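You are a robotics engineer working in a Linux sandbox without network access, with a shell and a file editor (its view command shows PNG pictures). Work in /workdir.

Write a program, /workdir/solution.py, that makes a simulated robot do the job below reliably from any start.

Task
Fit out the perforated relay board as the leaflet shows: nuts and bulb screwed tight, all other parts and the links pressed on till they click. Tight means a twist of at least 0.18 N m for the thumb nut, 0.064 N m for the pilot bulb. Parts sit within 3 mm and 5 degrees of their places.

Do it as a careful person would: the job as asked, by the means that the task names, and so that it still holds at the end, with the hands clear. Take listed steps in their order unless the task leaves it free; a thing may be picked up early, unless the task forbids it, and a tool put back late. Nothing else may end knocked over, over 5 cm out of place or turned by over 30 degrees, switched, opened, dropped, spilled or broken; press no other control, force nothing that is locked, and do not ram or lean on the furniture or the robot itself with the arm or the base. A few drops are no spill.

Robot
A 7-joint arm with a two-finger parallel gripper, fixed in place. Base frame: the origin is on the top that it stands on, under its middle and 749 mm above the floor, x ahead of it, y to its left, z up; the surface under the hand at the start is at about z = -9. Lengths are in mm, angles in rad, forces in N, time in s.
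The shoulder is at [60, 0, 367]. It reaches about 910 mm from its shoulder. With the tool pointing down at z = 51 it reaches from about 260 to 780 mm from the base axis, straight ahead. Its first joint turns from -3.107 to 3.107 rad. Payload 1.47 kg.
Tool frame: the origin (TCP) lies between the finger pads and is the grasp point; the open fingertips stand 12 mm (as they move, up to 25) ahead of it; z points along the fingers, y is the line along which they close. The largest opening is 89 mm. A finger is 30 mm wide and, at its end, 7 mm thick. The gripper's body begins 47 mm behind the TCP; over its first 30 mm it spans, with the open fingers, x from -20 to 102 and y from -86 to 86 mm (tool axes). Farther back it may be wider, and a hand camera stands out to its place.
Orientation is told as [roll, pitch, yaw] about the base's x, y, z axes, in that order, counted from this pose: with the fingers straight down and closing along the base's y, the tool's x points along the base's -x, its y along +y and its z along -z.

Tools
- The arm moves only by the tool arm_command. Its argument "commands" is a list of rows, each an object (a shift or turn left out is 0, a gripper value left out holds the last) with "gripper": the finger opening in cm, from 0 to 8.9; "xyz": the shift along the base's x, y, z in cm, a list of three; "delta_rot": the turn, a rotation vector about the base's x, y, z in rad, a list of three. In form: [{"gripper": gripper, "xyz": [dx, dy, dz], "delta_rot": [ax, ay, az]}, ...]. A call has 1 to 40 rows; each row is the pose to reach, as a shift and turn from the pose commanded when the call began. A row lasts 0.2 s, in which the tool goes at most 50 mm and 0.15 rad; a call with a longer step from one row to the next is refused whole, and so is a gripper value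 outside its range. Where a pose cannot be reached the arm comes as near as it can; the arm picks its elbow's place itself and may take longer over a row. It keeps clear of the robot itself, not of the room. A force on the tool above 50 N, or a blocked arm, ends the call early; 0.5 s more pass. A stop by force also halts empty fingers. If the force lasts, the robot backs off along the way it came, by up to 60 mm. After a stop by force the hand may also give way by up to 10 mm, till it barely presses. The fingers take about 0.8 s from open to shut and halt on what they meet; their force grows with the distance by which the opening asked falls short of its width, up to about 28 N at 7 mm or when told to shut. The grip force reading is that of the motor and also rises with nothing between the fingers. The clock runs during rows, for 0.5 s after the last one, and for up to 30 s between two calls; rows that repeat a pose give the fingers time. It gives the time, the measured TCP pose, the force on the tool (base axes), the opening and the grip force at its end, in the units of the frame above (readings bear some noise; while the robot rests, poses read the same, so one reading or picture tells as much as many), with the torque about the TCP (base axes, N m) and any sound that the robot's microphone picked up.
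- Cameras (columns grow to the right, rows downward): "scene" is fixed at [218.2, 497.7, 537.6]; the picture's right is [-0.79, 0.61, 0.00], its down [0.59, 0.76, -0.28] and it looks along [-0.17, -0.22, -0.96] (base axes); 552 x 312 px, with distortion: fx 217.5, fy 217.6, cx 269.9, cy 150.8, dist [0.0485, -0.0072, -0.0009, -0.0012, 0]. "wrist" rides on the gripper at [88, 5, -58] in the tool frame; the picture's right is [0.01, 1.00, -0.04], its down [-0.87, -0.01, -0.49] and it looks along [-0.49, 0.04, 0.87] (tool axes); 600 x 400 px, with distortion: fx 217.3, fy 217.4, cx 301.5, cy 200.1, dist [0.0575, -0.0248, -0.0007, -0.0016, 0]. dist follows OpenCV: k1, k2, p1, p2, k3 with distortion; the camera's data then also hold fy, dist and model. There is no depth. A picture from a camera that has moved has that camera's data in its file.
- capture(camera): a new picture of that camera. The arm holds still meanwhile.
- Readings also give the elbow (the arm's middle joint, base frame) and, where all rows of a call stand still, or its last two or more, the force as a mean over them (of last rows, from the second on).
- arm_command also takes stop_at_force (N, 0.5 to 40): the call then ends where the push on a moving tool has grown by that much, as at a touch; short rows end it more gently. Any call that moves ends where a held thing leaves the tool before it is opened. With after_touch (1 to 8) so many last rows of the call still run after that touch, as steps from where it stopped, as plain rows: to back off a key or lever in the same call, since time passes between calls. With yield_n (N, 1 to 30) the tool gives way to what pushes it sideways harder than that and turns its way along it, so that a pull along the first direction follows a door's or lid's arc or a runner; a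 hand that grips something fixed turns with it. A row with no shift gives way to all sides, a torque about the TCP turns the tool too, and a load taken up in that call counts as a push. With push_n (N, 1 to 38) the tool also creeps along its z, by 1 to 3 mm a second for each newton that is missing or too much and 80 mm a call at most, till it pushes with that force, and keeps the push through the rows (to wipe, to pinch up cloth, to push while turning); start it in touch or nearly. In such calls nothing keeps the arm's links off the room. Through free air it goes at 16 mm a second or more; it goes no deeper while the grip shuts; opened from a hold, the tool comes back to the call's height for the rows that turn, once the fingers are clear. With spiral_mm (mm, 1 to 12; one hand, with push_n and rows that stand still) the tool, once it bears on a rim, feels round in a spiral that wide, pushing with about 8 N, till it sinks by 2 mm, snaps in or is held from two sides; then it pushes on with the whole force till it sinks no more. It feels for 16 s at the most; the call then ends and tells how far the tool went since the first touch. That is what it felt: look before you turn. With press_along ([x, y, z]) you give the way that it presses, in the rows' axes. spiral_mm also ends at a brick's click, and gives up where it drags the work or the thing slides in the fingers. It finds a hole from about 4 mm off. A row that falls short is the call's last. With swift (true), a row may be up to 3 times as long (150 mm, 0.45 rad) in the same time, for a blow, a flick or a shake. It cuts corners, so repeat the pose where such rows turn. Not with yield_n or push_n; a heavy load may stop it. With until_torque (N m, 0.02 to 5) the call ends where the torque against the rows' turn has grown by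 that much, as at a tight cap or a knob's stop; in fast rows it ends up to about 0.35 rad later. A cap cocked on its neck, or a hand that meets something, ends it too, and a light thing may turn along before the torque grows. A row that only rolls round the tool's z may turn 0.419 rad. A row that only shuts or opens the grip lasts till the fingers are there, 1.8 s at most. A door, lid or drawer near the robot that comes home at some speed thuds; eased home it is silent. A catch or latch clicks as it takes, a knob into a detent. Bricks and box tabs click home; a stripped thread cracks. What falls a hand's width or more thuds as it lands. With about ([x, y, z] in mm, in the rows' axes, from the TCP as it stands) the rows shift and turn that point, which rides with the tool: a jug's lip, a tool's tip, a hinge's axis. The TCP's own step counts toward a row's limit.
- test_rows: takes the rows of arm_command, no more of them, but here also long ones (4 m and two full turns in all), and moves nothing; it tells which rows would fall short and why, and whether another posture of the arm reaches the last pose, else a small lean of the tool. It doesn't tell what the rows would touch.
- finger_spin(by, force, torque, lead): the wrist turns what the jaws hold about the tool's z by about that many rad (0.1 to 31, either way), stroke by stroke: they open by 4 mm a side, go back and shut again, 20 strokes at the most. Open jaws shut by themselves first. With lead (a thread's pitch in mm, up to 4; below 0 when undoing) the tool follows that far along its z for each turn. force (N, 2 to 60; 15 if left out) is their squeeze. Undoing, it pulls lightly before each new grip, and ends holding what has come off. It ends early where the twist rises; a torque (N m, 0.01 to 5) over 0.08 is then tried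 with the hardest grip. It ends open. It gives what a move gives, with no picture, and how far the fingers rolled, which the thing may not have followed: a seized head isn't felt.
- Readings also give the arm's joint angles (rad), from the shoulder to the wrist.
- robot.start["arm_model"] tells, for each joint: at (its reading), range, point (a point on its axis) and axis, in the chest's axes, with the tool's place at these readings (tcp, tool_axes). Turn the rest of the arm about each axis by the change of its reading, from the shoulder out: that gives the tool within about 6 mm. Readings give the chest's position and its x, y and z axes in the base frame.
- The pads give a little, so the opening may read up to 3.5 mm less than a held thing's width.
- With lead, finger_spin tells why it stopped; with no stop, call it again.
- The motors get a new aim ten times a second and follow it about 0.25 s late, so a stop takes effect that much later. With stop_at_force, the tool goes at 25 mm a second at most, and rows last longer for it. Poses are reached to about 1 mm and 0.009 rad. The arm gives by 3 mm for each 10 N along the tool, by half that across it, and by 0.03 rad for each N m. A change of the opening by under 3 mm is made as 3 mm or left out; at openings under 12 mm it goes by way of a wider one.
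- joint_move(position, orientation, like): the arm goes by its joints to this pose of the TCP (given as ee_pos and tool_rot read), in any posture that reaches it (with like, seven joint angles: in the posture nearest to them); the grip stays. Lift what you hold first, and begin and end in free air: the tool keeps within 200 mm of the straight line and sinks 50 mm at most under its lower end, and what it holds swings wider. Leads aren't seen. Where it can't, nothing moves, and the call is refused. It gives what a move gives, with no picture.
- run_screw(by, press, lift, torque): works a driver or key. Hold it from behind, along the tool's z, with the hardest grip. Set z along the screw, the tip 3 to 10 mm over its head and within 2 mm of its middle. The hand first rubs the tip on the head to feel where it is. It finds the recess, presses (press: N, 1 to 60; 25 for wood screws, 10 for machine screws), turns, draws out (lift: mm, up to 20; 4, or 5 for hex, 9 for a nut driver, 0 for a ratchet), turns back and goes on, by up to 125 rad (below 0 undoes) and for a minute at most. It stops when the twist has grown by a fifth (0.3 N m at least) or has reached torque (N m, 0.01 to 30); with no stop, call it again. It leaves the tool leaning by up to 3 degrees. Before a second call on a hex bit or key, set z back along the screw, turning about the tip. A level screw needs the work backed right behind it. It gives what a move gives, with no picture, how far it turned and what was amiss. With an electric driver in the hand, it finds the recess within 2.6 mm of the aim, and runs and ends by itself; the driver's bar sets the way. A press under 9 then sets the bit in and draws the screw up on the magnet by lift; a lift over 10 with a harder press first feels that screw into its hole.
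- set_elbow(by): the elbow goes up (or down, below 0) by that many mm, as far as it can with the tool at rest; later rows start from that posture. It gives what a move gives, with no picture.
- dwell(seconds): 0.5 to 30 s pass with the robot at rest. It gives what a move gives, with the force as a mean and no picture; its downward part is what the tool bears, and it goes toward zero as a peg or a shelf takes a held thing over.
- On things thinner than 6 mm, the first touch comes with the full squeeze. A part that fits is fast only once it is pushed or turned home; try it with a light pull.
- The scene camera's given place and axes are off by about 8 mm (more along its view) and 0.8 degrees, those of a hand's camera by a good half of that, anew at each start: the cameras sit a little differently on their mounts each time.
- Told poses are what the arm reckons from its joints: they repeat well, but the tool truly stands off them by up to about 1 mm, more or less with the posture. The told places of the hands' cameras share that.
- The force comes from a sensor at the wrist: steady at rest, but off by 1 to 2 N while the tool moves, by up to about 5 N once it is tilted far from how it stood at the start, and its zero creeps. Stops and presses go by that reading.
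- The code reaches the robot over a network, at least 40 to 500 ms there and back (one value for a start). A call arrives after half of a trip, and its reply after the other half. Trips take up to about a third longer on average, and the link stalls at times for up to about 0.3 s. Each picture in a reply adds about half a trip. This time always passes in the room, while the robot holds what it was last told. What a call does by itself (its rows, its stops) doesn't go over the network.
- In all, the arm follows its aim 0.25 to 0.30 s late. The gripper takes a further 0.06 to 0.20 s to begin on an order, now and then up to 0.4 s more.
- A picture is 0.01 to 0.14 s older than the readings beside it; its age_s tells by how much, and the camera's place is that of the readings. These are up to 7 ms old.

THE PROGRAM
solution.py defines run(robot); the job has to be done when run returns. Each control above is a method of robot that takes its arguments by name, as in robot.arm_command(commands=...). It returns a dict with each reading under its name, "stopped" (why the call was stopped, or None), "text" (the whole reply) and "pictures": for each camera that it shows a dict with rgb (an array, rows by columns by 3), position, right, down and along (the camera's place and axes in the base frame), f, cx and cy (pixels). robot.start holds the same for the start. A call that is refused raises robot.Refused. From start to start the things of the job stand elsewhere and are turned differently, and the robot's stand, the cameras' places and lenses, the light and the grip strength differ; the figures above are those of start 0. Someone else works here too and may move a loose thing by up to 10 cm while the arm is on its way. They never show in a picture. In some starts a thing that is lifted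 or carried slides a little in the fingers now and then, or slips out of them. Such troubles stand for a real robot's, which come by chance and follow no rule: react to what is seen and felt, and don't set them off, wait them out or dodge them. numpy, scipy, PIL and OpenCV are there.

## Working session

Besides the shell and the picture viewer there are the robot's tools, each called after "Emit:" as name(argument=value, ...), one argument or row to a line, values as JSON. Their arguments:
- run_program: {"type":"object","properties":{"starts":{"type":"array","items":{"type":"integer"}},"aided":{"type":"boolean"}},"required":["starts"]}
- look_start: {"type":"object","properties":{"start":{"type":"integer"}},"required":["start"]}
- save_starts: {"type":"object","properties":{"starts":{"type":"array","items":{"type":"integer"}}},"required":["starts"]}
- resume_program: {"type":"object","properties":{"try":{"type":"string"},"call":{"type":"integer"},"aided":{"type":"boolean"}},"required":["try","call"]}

Start 0 reads:
time_s: 0.0
ee_pos: [57.6, 475.1, 250.2]
tool_rot: [0.0, 0.0, 0.002]
wrist_force: [0.0, 0.0, 0.0]
ft_torque: [0.0, 0.0, 0.0]
finger_gap: 88.9
finger_force: 0.0
joint angles: [1.475, 0.11, 0.103, 2.143, -0.016, 0.888, -1.555]
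elbow: [63.1, 83.9, 652.8]
chest position: [-0.1, 0.0, 367.2]
chest axes: [[1.0, 0.0004, 0.0], [-0.0004, 1.0, 0.0], [0.0, 0.0, 1.0]]
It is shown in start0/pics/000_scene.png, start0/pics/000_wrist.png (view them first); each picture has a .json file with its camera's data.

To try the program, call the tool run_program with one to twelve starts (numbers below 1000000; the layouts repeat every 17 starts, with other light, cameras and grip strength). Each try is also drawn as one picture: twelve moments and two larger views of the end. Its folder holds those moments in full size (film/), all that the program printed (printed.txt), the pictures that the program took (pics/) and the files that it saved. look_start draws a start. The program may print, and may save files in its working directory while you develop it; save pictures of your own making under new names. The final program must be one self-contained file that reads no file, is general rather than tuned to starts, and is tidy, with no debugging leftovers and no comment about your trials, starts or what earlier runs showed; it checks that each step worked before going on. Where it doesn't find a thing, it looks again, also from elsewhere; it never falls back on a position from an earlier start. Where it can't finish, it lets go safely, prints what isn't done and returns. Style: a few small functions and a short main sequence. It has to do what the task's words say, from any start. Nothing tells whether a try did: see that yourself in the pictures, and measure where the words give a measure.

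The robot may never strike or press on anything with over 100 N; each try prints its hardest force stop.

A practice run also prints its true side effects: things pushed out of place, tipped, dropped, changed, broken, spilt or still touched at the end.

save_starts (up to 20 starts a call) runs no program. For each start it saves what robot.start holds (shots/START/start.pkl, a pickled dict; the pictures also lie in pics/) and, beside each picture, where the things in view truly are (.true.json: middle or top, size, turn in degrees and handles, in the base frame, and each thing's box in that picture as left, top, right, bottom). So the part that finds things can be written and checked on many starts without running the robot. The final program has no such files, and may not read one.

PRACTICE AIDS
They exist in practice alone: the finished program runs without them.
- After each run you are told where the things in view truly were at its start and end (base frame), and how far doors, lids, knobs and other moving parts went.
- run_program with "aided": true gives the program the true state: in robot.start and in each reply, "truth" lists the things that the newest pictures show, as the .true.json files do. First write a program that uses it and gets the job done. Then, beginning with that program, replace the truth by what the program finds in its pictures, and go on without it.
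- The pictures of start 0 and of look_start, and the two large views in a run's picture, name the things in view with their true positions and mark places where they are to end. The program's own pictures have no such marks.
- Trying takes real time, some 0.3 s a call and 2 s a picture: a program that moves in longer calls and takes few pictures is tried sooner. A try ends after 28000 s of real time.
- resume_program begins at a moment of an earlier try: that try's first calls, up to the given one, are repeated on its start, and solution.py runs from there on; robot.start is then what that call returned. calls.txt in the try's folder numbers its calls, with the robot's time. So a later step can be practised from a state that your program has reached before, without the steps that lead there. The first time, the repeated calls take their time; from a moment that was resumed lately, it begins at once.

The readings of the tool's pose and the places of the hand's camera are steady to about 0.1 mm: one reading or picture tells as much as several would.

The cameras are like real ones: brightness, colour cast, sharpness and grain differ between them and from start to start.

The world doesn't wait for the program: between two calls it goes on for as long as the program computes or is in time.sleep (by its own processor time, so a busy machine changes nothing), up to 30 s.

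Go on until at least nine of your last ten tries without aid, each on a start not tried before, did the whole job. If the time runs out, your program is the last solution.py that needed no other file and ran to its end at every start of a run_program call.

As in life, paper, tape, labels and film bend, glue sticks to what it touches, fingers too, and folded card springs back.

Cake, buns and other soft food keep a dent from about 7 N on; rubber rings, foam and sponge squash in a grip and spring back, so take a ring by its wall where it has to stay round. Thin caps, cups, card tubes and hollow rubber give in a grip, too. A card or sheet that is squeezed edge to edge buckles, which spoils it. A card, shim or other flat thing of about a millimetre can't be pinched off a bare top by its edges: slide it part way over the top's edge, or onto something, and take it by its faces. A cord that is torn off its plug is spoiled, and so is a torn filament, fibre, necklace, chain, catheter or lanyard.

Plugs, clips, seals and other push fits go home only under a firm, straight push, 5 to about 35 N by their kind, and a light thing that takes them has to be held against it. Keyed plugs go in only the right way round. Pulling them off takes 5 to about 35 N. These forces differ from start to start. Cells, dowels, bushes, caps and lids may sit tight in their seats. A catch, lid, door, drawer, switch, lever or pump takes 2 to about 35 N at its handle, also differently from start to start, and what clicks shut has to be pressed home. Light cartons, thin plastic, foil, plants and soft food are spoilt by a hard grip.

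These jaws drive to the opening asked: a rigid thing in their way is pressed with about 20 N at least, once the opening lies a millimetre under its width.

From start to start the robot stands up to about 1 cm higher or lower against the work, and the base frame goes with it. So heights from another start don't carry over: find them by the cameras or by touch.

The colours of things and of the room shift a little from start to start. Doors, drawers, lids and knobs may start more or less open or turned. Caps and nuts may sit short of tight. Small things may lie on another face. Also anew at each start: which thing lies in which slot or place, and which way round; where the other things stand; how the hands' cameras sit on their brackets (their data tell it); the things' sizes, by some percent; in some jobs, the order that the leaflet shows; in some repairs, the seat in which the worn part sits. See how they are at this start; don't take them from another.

```bash
cd /workdir; ls -laR . | head -50; cat start0/pics/*.json; nproc; python3 -c "import cv2, scipy, numpy; print(cv2.__version__, scipy.__version__, numpy.__version__)"
```

```text
.:
total 16
drwxr-xr-x  4 agent agent 4096 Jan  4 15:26 .
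drwxr-xr-x 22 root  root  4096 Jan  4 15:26 ..
drwxr-xr-x  2 agent agent 4096 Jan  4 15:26 pics
drwxr-xr-x  3 agent agent 4096 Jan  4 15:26 start0

./pics:
total 8
drwxr-xr-x 2 agent agent 4096 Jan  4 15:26 .
drwxr-xr-x 4 agent agent 4096 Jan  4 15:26 ..

./start0:
total 12
drwxr-xr-x 3 agent agent 4096 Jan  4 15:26 .
drwxr-xr-x 4 agent agent 4096 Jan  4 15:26 ..
drwxr-xr-x 2 agent agent 4096 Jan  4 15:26 pics

./start0/pics:
total 700
drwxr-xr-x 2 agent agent   4096 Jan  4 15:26 .
drwxr-xr-x 3 agent agent   4096 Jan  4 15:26 ..
-rw-r--r-- 1 agent agent    272 Jan  1  1970 000_scene.json
-rw-r--r-- 1 agent agent 279824 Jan  1  1970 000_scene.png
-rw-r--r-- 1 agent agent    276 Jan  1  1970 000_wrist.json
-rw-r--r-- 1 agent agent 417425 Jan  1  1970 000_wrist.png
{"position": [218.2, 497.7, 537.6], "right": [-0.7923, 0.6101, 0.0], "down": [0.5852, 0.76, -0.2828], "along": [-0.1725, -0.224, -0.9592], "f": 217.5, "cx": 269.9, "cy": 150.8, "fy": 217.6, "dist": [0.0485, -0.0072, -0.0009, -0.0012, 0], "model": "radial", "age_s": 0.078}{"position": [-30.9, 480.0, 309.5], "right": [-0.0163, 0.9992, 0.0362], "down": [0.8735, -0.0033, 0.4868], "along": [0.4865, 0.0395, -0.8728], "f": 217.3, "cx": 301.5, "cy": 200.1, "fy": 217.4, "dist": [0.0575, -0.0248, -0.0007, -0.0016, 0], "model": "radial", "age_s": 0.026}2
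4.12.0 1.16.1 2.3.5
```

View /workdir/start0/pics/000_scene.png

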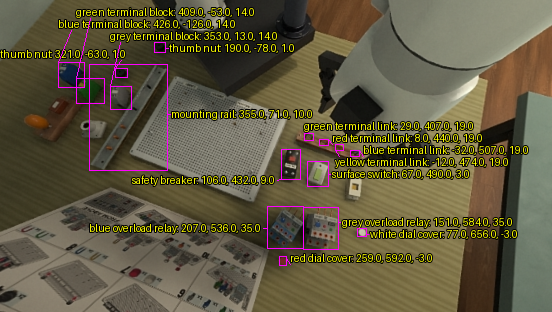

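View /workdir/start0/pics/000_wrist.png

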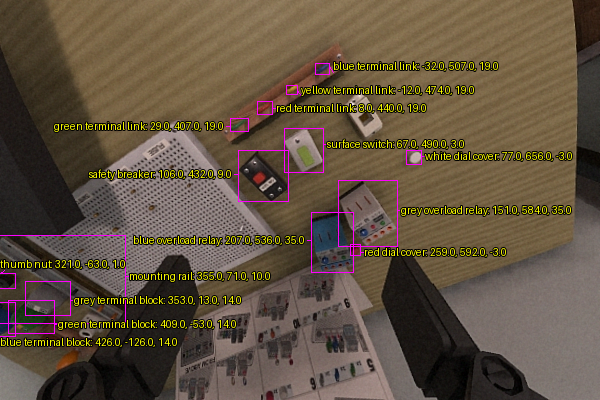

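Emit:
save_starts(
  starts=[0,1,2,3,4,5,6,7,8,9,10,11,12,13,14,15,16],
)

```text
shots/0: start.pkl, pics/000_scene.true.json, pics/000_wrist.true.json
shots/1: start.pkl, pics/000_scene.true.json, pics/000_wrist.true.json
shots/2: start.pkl, pics/000_scene.true.json, pics/000_wrist.true.json
shots/3: start.pkl, pics/000_scene.true.json, pics/000_wrist.true.json
shots/4: start.pkl, pics/000_scene.true.json, pics/000_wrist.true.json
shots/5: start.pkl, pics/000_scene.true.json, pics/000_wrist.true.json
shots/6: start.pkl, pics/000_scene.true.json, pics/000_wrist.true.json
shots/7: start.pkl, pics/000_scene.true.json, pics/000_wrist.true.json
shots/8: start.pkl, pics/000_scene.true.json, pics/000_wrist.true.json
shots/9: start.pkl, pics/000_scene.true.json, pics/000_wrist.true.json
shots/10: start.pkl, pics/000_scene.true.json, pics/000_wrist.true.json
shots/11: start.pkl, pics/000_scene.true.json, pics/000_wrist.true.json
shots/12: start.pkl, pics/000_scene.true.json, pics/000_wrist.true.json
shots/13: start.pkl, pics/000_scene.true.json, pics/000_wrist.true.json
shots/14: start.pkl, pics/000_scene.true.json, pics/000_wrist.true.json
shots/15: start.pkl, pics/000_scene.true.json, pics/000_wrist.true.json
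shots/16: start.pkl, pics/000_scene.true.json, pics/000_wrist.true.json
```

Emit:
look_start(
  start=1,
)

```text
time_s: 0.0
ee_pos: [283.3, 293.7, 296.2]
tool_rot: [0.0, 0.0, 0.0]
wrist_force: [0.0, 0.0, 0.0]
ft_torque: [0.0, 0.0, 0.0]
finger_gap: 88.8
finger_force: 0.0
joint angles: [0.773, -0.307, 0.14, 2.443, 0.049, 1.002, -2.262]
elbow: [27.0, -22.0, 662.1]
chest position: [0.1, -0.1, 367.0]
chest axes: [[1.0, -0.0002, 0.0], [0.0002, 1.0, 0.0], [0.0, 0.0, 1.0]]
pictures: runs/002_start1/pics/000_scene.png, runs/002_start1/pics/000_wrist.png
```

```bash
cd /workdir; ls shots/0 shots/0/pics; cat shots/0/pics/000_scene.true.json; echo; python3 -c "
import pickle
d=pickle.load(open('shots/0/start.pkl','rb'))
for k,v in d.items():
    if k!='pictures': print(k,v)
print({k:(v if k!='rgb' else v.shape) for k,v in d['pictures']['wrist'].items()})
"
```

```text
shots/0:
pics
start.pkl

shots/0/pics:
000_scene.json
000_scene.png
000_scene.true.json
000_wrist.json
000_wrist.png
000_wrist.true.json
{"time_s": 0.0, "things": [{"name": "mounting rail", "centre": [355.0, 71.0, 10.0], "size": [310.0, 36.0, 14.0], "yaw": 31.0, "tilt": 0, "foot_top_z": [3.0, 17.0], "box": [89, 64, 167, 170]}, {"name": "thumb nut", "centre": [190.0, -78.0, 1.0], "size": [26.0, 26.0, 19.0], "yaw": -41.0, "tilt": 0, "foot_top_z": [-9.0, 10.0], "box": [154, 42, 165, 52]}, {"name": "thumb nut", "centre": [321.0, -63.0, 1.0], "size": [26.0, 26.0, 19.0], "yaw": -89.0, "tilt": 0, "foot_top_z": [-9.0, 10.0], "box": [115, 68, 127, 77]}, {"name": "grey overload relay", "centre": [151.0, 584.0, 35.0], "size": [47.0, 78.0, 88.0], "yaw": 131.0, "tilt": 0, "foot_top_z": [-9.0, 79.0], "box": [303, 207, 338, 249]}, {"name": "red dial cover", "centre": [259.0, 592.0, -3.0], "size": [17.0, 16.0, 11.0], "yaw": -76.0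, "tilt": 0, "foot_top_z": [-9.0, 3.0], "box": [279, 256, 286, 265]}, {"name": "blue terminal link", "centre": [-32.0, 507.0, 19.0], "size": [15.0, 4.0, 38.0], "yaw": -59.0, "tilt": 0, "foot_top_z": [1.0, 38.0], "box": [350, 150, 359, 156]}, {"name": "red terminal link", "centre": [8.0, 440.0, 19.0], "size": [20.0, 4.0, 38.0], "yaw": -59.0, "tilt": 0, "foot_top_z": [1.0, 38.0], "box": [319, 139, 328, 145]}, {"name": "blue overload relay", "centre": [207.0, 536.0, 35.0], "size": [47.0, 78.0, 88.0], "yaw": 108.0, "tilt": 0, "foot_top_z": [-9.0, 79.0], "box": [267, 206, 303, 248]}, {"name": "white dial cover", "centre": [77.0, 656.0, -3.0], "size": [17.0, 16.0, 11.0], "yaw": -45.0, "tilt": 0, "foot_top_z": [-9.0, 3.0], "box": [357, 228, 366, 236]}, {"name": "yellow terminal link", "centre": [-12.0, 474.0, 19.0], "size": [15.0, 4.0, 38.0], "yaw": -59.0, "tilt": 0, "foot_top_z": [1.0, 38.0], "box": [335, 144, 343, 150]}, {"name": "green terminal link", "centre": [29.0, 407.0, 19.0], "size": [20.0, 4.0, 38.0], "yaw": -59.0, "tilt": 0, "foot_top_z": [1.0, 38.0], "box": [304, 133, 313, 140]}, {"name": "grey terminal block", "centre": [353.0, 13.0, 14.0], "size": [15.0, 50.0, 46.0], "yaw": -40.0, "tilt": 0, "foot_top_z": [-9.0, 37.0], "box": [110, 86, 131, 109]}, {"name": "blue terminal block", "centre": [426.0, -126.0, 14.0], "size": [15.0, 50.0, 46.0], "yaw": -46.0, "tilt": 0, "foot_top_z": [-9.0, 37.0], "box": [58, 62, 84, 87]}, {"name": "green terminal block", "centre": [409.0, -53.0, 14.0], "size": [15.0, 50.0, 46.0], "yaw": -56.0, "tilt": 0, "foot_top_z": [-9.0, 37.0], "box": [76, 78, 104, 103]}, {"name": "safety breaker", "centre": [106.0, 432.0, 9.0], "size": [34.0, 68.0, 36.0], "yaw": -50.0, "tilt": 0, "foot_top_z": [-9.0, 27.0], "box": [281, 149, 300, 179]}, {"name": "surface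 switch", "centre": [67.0, 490.0, 3.0], "size": [36.0, 54.0, 23.0], "yaw": -60.0, "tilt": 0, "foot_top_z": [-9.0, 14.0], "box": [307, 161, 328, 186]}]}
stopped None
text time_s: 0.0
ee_pos: [57.6, 475.1, 250.2]
tool_rot: [0.0, 0.0, 0.002]
wrist_force: [0.0, 0.0, 0.0]
ft_torque: [0.0, 0.0, 0.0]
finger_gap: 88.9
finger_force: 0.0
joint angles: [1.475, 0.11, 0.103, 2.143, -0.016, 0.888, -1.555]
elbow: [63.1, 83.9, 652.8]
chest position: [-0.1, 0.0, 367.2]
chest axes: [[1.0, 0.0004, 0.0], [-0.0004, 1.0, 0.0], [0.0, 0.0, 1.0]]
time_s 0.0
ee_pos [57.6, 475.1, 250.2]
tool_rot [0.0, 0.0, 0.002]
wrist_force [0.0, 0.0, 0.0]
ft_torque [0.0, 0.0, 0.0]
finger_gap 88.9
finger_force 0.0
joint angles [1.475, 0.11, 0.103, 2.143, -0.016, 0.888, -1.555]
elbow [63.1, 83.9, 652.8]
chest position [-0.1, 0.0, 367.2]
chest axes [[1.0, 0.0004, 0.0], [-0.0004, 1.0, 0.0], [0.0, 0.0, 1.0]]
arm_model {'at': [1.4748, 0.11013, 0.10315, 2.14257, -0.01484, 0.88907, -1.55579], 'range': [[-3.05433, 3.05433], [-2.02458, 2.05949], [-3.05433, 3.05433], [-0.05236, 3.15905], [-3.05433, 3.05433], [-1.65806, 3.10669], [-3.05433, 3.05433]], 'point': [[60.0, 0.0, 0.0], [60.0, 0.0, 0.0], [63.1, 32.1, 291.3], [62.7, 84.3, 285.5], [58.9, 399.1, 130.0], [58.9, 399.1, 130.0], [57.7, 475.1, 33.0]], 'axis': [[0.0, 0.0, 1.0], [-0.9954, 0.0959, 0.0], [0.0105, 0.1094, 0.9939], [-0.9999, -0.0065, 0.0113], [-0.0121, 0.7766, -0.6298], [-0.9999, -0.0159, -0.0003], [0.0003, 0.0004, -1.0]], 'slides': [False, False, False, False, False, False, False], 'tcp': [57.8, 475.2, -116.8], 'tool_axes': [[-1.0, -0.0008, -0.0003], [-0.0008, 1.0, 0.0004], [0.0003, 0.0004, -1.0]]}
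{'position': array([-30.9, 480. , 309.5]), 'right': array([-0.0163,  0.9992,  0.0362]), 'down': array([ 0.8735, -0.0033,  0.4868]), 'along': array([ 0.4865,  0.0395, -0.8728]), 'f': 217.3, 'cx': 301.5, 'cy': 200.1, 'fy': 217.4, 'dist': array([ 0.0575, -0.0248, -0.0007, -0.0016,  0.    ]), 'model': 'radial', 'age_s': 0.026, 'rgb': (400, 600, 3)}
```

View /workdir/runs/002_start1/pics/000_scene.png

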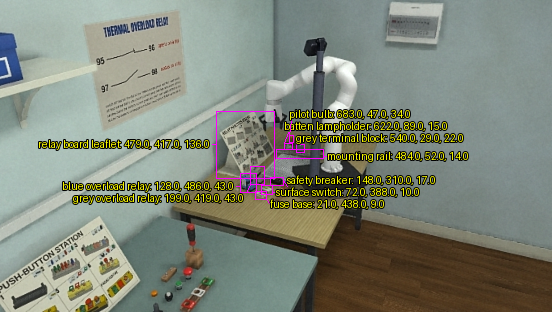

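View /workdir/runs/002_start1/pics/000_wrist.png

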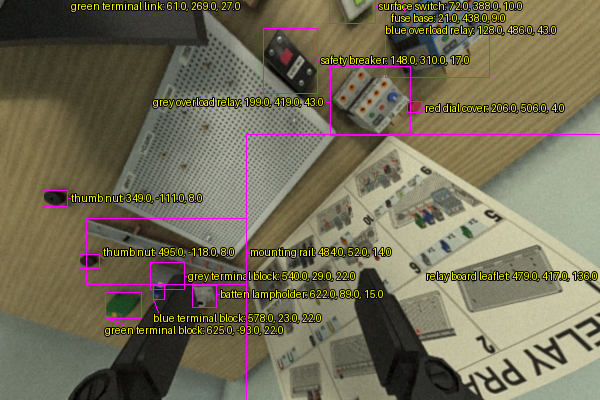

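```bash
cd /workdir; mkdir -p tmp; cat > tmp/mont.py <<'E'
import cv2,sys,numpy as np
def mont(files,cols,out,scale=1):
    ims=[cv2.imread(f) if isinstance(f,str) else f for f in files]
    if scale!=1: ims=[cv2.resize(i,None,fx=scale,fy=scale,interpolation=cv2.INTER_CUBIC if scale>1 else cv2.INTER_AREA) for i in ims]
    h=max(i.shape[0] for i in ims);w=max(i.shape[1] for i in ims)
    rows=(len(ims)+cols-1)//cols
    M=np.zeros((rows*h,cols*w,3),np.uint8)
    for k,i in enumerate(ims):
        if i.ndim==2: i=np.dstack([i]*3)
        M[k//cols*h:k//cols*h+i.shape[0],k%cols*w:k%cols*w+i.shape[1]]=i
    cv2.imwrite(out,M)
if __name__=='__main__':
    mont(sys.argv[4:],int(sys.argv[2]),sys.argv[1],float(sys.argv[3]))
E
python3 tmp/mont.py tmp/a.png 3 1 $(for i in 0 1 2 3 4 5 6 7 8; do echo shots/$i/pics/000_wrist.png; done)
python3 tmp/mont.py tmp/b.png 3 1 $(for i in 9 10 11 12 13 14 15 16; do echo shots/$i/pics/000_wrist.png; done)
python3 tmp/mont.py tmp/c.png 3 1 $(for i in $(seq 0 16); do echo shots/$i/pics/000_scene.png; done)
python3 -c "
import json,pickle
for s in range(17):
    d=pickle.load(open(f'shots/{s}/start.pkl','rb'))
    T={}
    for c in ['scene','wrist']:
        for t in json.load(open(f'shots/{s}/pics/000_{c}.true.json'))['things']:
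            T[(t['name'],tuple(t.get('centre',t.get('top'))))]=t
    print('==',s,d['ee_pos'],d['tool_rot'],d['pictures']['scene']['position'])
    if s<4:
      for k in sorted(T): 
        t=T[k];print('  ',k,t['size'],t['yaw'],t['tilt'],t['foot_top_z'],{a:b for a,b in t.items() if a not in('name','centre','size','yaw','tilt','foot_top_z','box')})
"
```

```text
== 0 [57.6, 475.1, 250.2] [0.0, 0.0, 0.002] [218.2 497.7 537.6]
   ('blue overload relay', (207.0, 536.0, 35.0)) [47.0, 78.0, 88.0] 108.0 0 [-9.0, 79.0] {}
   ('blue terminal block', (426.0, -126.0, 14.0)) [15.0, 50.0, 46.0] -46.0 0 [-9.0, 37.0] {}
   ('blue terminal link', (-32.0, 507.0, 19.0)) [15.0, 4.0, 38.0] -59.0 0 [1.0, 38.0] {}
   ('green terminal block', (409.0, -53.0, 14.0)) [15.0, 50.0, 46.0] -56.0 0 [-9.0, 37.0] {}
   ('green terminal link', (29.0, 407.0, 19.0)) [20.0, 4.0, 38.0] -59.0 0 [1.0, 38.0] {}
   ('grey overload relay', (151.0, 584.0, 35.0)) [47.0, 78.0, 88.0] 131.0 0 [-9.0, 79.0] {}
   ('grey terminal block', (353.0, 13.0, 14.0)) [15.0, 50.0, 46.0] -40.0 0 [-9.0, 37.0] {}
   ('mounting rail', (355.0, 71.0, 10.0)) [310.0, 36.0, 14.0] 31.0 0 [3.0, 17.0] {}
   ('red dial cover', (259.0, 592.0, -3.0)) [17.0, 16.0, 11.0] -76.0 0 [-9.0, 3.0] {}
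   ('red terminal link', (8.0, 440.0, 19.0)) [20.0, 4.0, 38.0] -59.0 0 [1.0, 38.0] {}
   ('safety breaker', (106.0, 432.0, 9.0)) [34.0, 68.0, 36.0] -50.0 0 [-9.0, 27.0] {}
   ('surface switch', (67.0, 490.0, 3.0)) [36.0, 54.0, 23.0] -60.0 0 [-9.0, 14.0] {}
   ('thumb nut', (190.0, -78.0, 1.0)) [26.0, 26.0, 19.0] -41.0 0 [-9.0, 10.0] {}
   ('thumb nut', (321.0, -63.0, 1.0)) [26.0, 26.0, 19.0] -89.0 0 [-9.0, 10.0] {}
   ('white dial cover', (77.0, 656.0, -3.0)) [17.0, 16.0, 11.0] -45.0 0 [-9.0, 3.0] {}
   ('yellow terminal link', (-12.0, 474.0, 19.0)) [15.0, 4.0, 38.0] -59.0 0 [1.0, 38.0] {}
== 1 [283.3, 293.7, 296.2] [0.0, 0.0, 0.0] [-1944.2   899.8  1185.2]
   ('batten lampholder', (622.0, 89.0, 15.0)) [49.0, 49.0, 34.0] -1.0 0 [-2.0, 32.0] {}
   ('blue overload relay', (128.0, 486.0, 43.0)) [48.0, 80.0, 90.0] -50.0 0 [-2.0, 88.0] {}
   ('blue terminal block', (578.0, 23.0, 22.0)) [16.0, 51.0, 47.0] -20.0 0 [-2.0, 45.0] {}
   ('fuse base', (21.0, 438.0, 9.0)) [27.0, 59.0, 22.0] -52.0 0 [-2.0, 20.0] {}
   ('green terminal block', (625.0, -93.0, 22.0)) [16.0, 51.0, 47.0] -21.0 0 [-2.0, 45.0] {}
   ('green terminal link', (61.0, 269.0, 27.0)) [21.0, 4.0, 39.0] -39.0 0 [8.0, 46.0] {}
   ('grey overload relay', (199.0, 419.0, 43.0)) [48.0, 80.0, 90.0] -38.0 0 [-2.0, 88.0] {}
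   ('grey terminal block', (540.0, 29.0, 22.0)) [16.0, 51.0, 47.0] -26.0 0 [-2.0, 45.0] {}
   ('mounting rail', (484.0, 52.0, 14.0)) [316.0, 37.0, 14.0] 64.0 5 [-2.0, 29.0] {}
   ('pilot bulb', (683.0, 47.0, 34.0)) [30.0, 30.0, 63.0] -39.0 0 [3.0, 66.0] {}
   ('red dial cover', (206.0, 506.0, 4.0)) [17.0, 16.0, 12.0] -70.0 0 [-2.0, 10.0] {}
   ('relay board leaflet', (479.0, 417.0, 136.0)) [436.0, 200.0, 276.0] -40.0 0 [-2.0, 274.0] {}
   ('safety breaker', (148.0, 310.0, 17.0)) [35.0, 70.0, 37.0] -41.0 0 [-2.0, 35.0] {}
   ('surface switch', (72.0, 388.0, 10.0)) [37.0, 55.0, 23.0] -57.0 0 [-2.0, 22.0] {}
   ('thumb nut', (349.0, -111.0, 8.0)) [26.0, 26.0, 19.0] 5.0 0 [-2.0, 17.0] {}
   ('thumb nut', (495.0, -118.0, 8.0)) [26.0, 26.0, 19.0] -62.0 0 [-2.0, 17.0] {}
== 2 [364.6, 143.3, 318.5] [0.0, 0.0, 0.0] [-2208.7  2036.   1588.3]
   ('batten lampholder', (330.0, 143.0, 7.0)) [47.0, 47.0, 33.0] -73.0 0 [-9.0, 24.0] {}
   ('blue overload relay', (443.0, 131.0, 34.0)) [47.0, 78.0, 87.0] 99.0 0 [-9.0, 78.0] {}
   ('blue terminal block', (297.0, -510.0, 14.0)) [15.0, 49.0, 46.0] -48.0 0 [-9.0, 36.0] {}
   ('blue terminal link', (214.0, 220.0, 19.0)) [15.0, 4.0, 38.0] -88.0 0 [0.0, 37.0] {}
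   ('fuse base', (274.0, 302.0, 1.0)) [27.0, 57.0, 22.0] -97.0 0 [-9.0, 12.0] {}
   ('green terminal link', (217.0, 142.0, 19.0)) [20.0, 4.0, 37.0] -88.0 0 [0.0, 37.0] {}
   ('grey overload relay', (457.0, 219.0, 34.0)) [47.0, 78.0, 87.0] 89.0 0 [-9.0, 78.0] {}
   ('grey terminal block', (297.0, -388.0, 14.0)) [15.0, 49.0, 46.0] -55.0 0 [-9.0, 36.0] {}
   ('mounting rail', (345.0, -314.0, 10.0)) [307.0, 36.0, 14.0] -6.0 0 [3.0, 17.0] {}
   ('red dial cover', (377.0, 309.0, -4.0)) [16.0, 16.0, 11.0] -88.0 0 [-9.0, 2.0] {}
   ('red terminal link', (216.0, 181.0, 19.0)) [20.0, 4.0, 37.0] -88.0 0 [0.0, 37.0] {}
   ('relay board leaflet', (600.0, -66.0, 115.0)) [392.0, 180.0, 248.0] -90.0 0 [-9.0, 239.0] {}
   ('safety breaker', (434.0, -396.0, 9.0)) [34.0, 68.0, 36.0] 4.0 0 [-9.0, 27.0] {}
   ('surface switch', (290.0, 204.0, 2.0)) [36.0, 53.0, 23.0] -79.0 0 [-9.0, 13.0] {}
   ('thumb nut', (353.0, 254.0, 0.0)) [26.0, 26.0, 18.0] -70.0 0 [-9.0, 9.0] {}
   ('yellow terminal link', (213.0, 259.0, 19.0)) [15.0, 4.0, 38.0] -88.0 0 [0.0, 37.0] {}
== 3 [474.2, 245.1, 241.5] [0.0, 0.0, 0.0] [-492.7  568.2 1453. ]
   ('batten lampholder', (455.0, 74.0, 8.0)) [46.0, 46.0, 32.0] -83.0 0 [-8.0, 23.0] {}
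   ('blue overload relay', (221.0, 487.0, 34.0)) [45.0, 75.0, 84.0] -43.0 0 [-8.0, 76.0] {}
   ('blue terminal block', (435.0, -79.0, 14.0)) [15.0, 47.0, 44.0] 124.0 0 [-8.0, 36.0] {}
   ('fuse base', (21.0, 609.0, 2.0)) [26.0, 55.0, 21.0] -40.0 0 [-8.0, 13.0] {}
   ('fuse carrier', (486.0, -38.0, 15.0)) [20.0, 36.0, 25.0] -60.0 0 [3.0, 27.0] {}
   ('green terminal block', (414.0, -34.0, 14.0)) [15.0, 47.0, 44.0] 94.0 0 [-8.0, 36.0] {}
   ('grey overload relay', (221.0, 589.0, 34.0)) [45.0, 75.0, 84.0] -66.0 0 [-8.0, 76.0] {}
   ('grey terminal block', (364.0, 47.0, 14.0)) [15.0, 47.0, 44.0] -42.0 0 [-8.0, 36.0] {}
   ('mounting rail', (330.0, 91.0, 7.0)) [297.0, 35.0, 13.0] 36.0 3 [-8.0, 21.0] {}
   ('pilot bulb', (532.0, -11.0, 25.0)) [28.0, 28.0, 59.0] -60.0 0 [-4.0, 55.0] {}
   ('red dial cover', (129.0, 688.0, -3.0)) [16.0, 15.0, 11.0] -31.0 0 [-8.0, 3.0] {}
   ('relay board leaflet', (484.0, 408.0, 131.0)) [441.0, 202.0, 278.0] -61.0 0 [-8.0, 270.0] {}
   ('safety breaker', (128.0, 419.0, 9.0)) [33.0, 65.0, 35.0] -66.0 0 [-8.0, 26.0] {}
   ('surface switch', (70.0, 478.0, 3.0)) [35.0, 51.0, 22.0] -72.0 0 [-8.0, 14.0] {}
   ('thumb nut', (273.0, -41.0, 1.0)) [25.0, 25.0, 18.0] -22.0 0 [-8.0, 10.0] {}
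   ('thumb nut', (310.0, -85.0, 1.0)) [25.0, 25.0, 18.0] -73.0 0 [-8.0, 10.0] {}
== 4 [465.6, -233.0, 300.4] [0.0, 0.0, 0.0] [-783.1  596.7 1203.8]
== 5 [534.0, 6.3, 247.8] [-0.002, 0.0, -0.002] [403.5 492.2 541.6]
== 6 [344.5, -231.1, 336.9] [0.0, -0.002, 0.0] [217.6 491.5 550.1]
== 7 [531.7, 49.7, 258.6] [0.0, 0.0, 0.0] [ 427.5 1073.7  646.5]
== 8 [467.9, 257.4, 266.0] [0.0, 0.0, 0.002] [-581.9 1210.6  512. ]
== 9 [461.3, 33.7, 278.8] [0.002, 0.002, 0.0] [  -6.5 1015.5  797.9]
== 10 [444.9, -127.2, 294.0] [0.0, 0.0, 0.0] [  57.  -499.4  546.7]
== 11 [350.3, -214.0, 294.4] [0.0, 0.0, 0.0] [  54.3 -644.9  703.4]
== 12 [431.4, 122.5, 333.5] [0.0, 0.0, 0.0] [-909.1 1173.7 1169.2]
== 13 [530.7, -60.2, 241.4] [0.0, 0.0, -0.002] [  -4.5 1077.8  445.1]
== 14 [245.1, -281.0, 268.5] [0.002, 0.0, 0.0] [-154.7 1409.   686.3]
== 15 [93.0, 351.1, 291.8] [-0.002, 0.0, -0.002] [-581.4 1005.6 1416.7]
== 16 [199.4, -438.8, 248.0] [0.002, 0.002, 0.001] [405.9 644.9 699.7]
```

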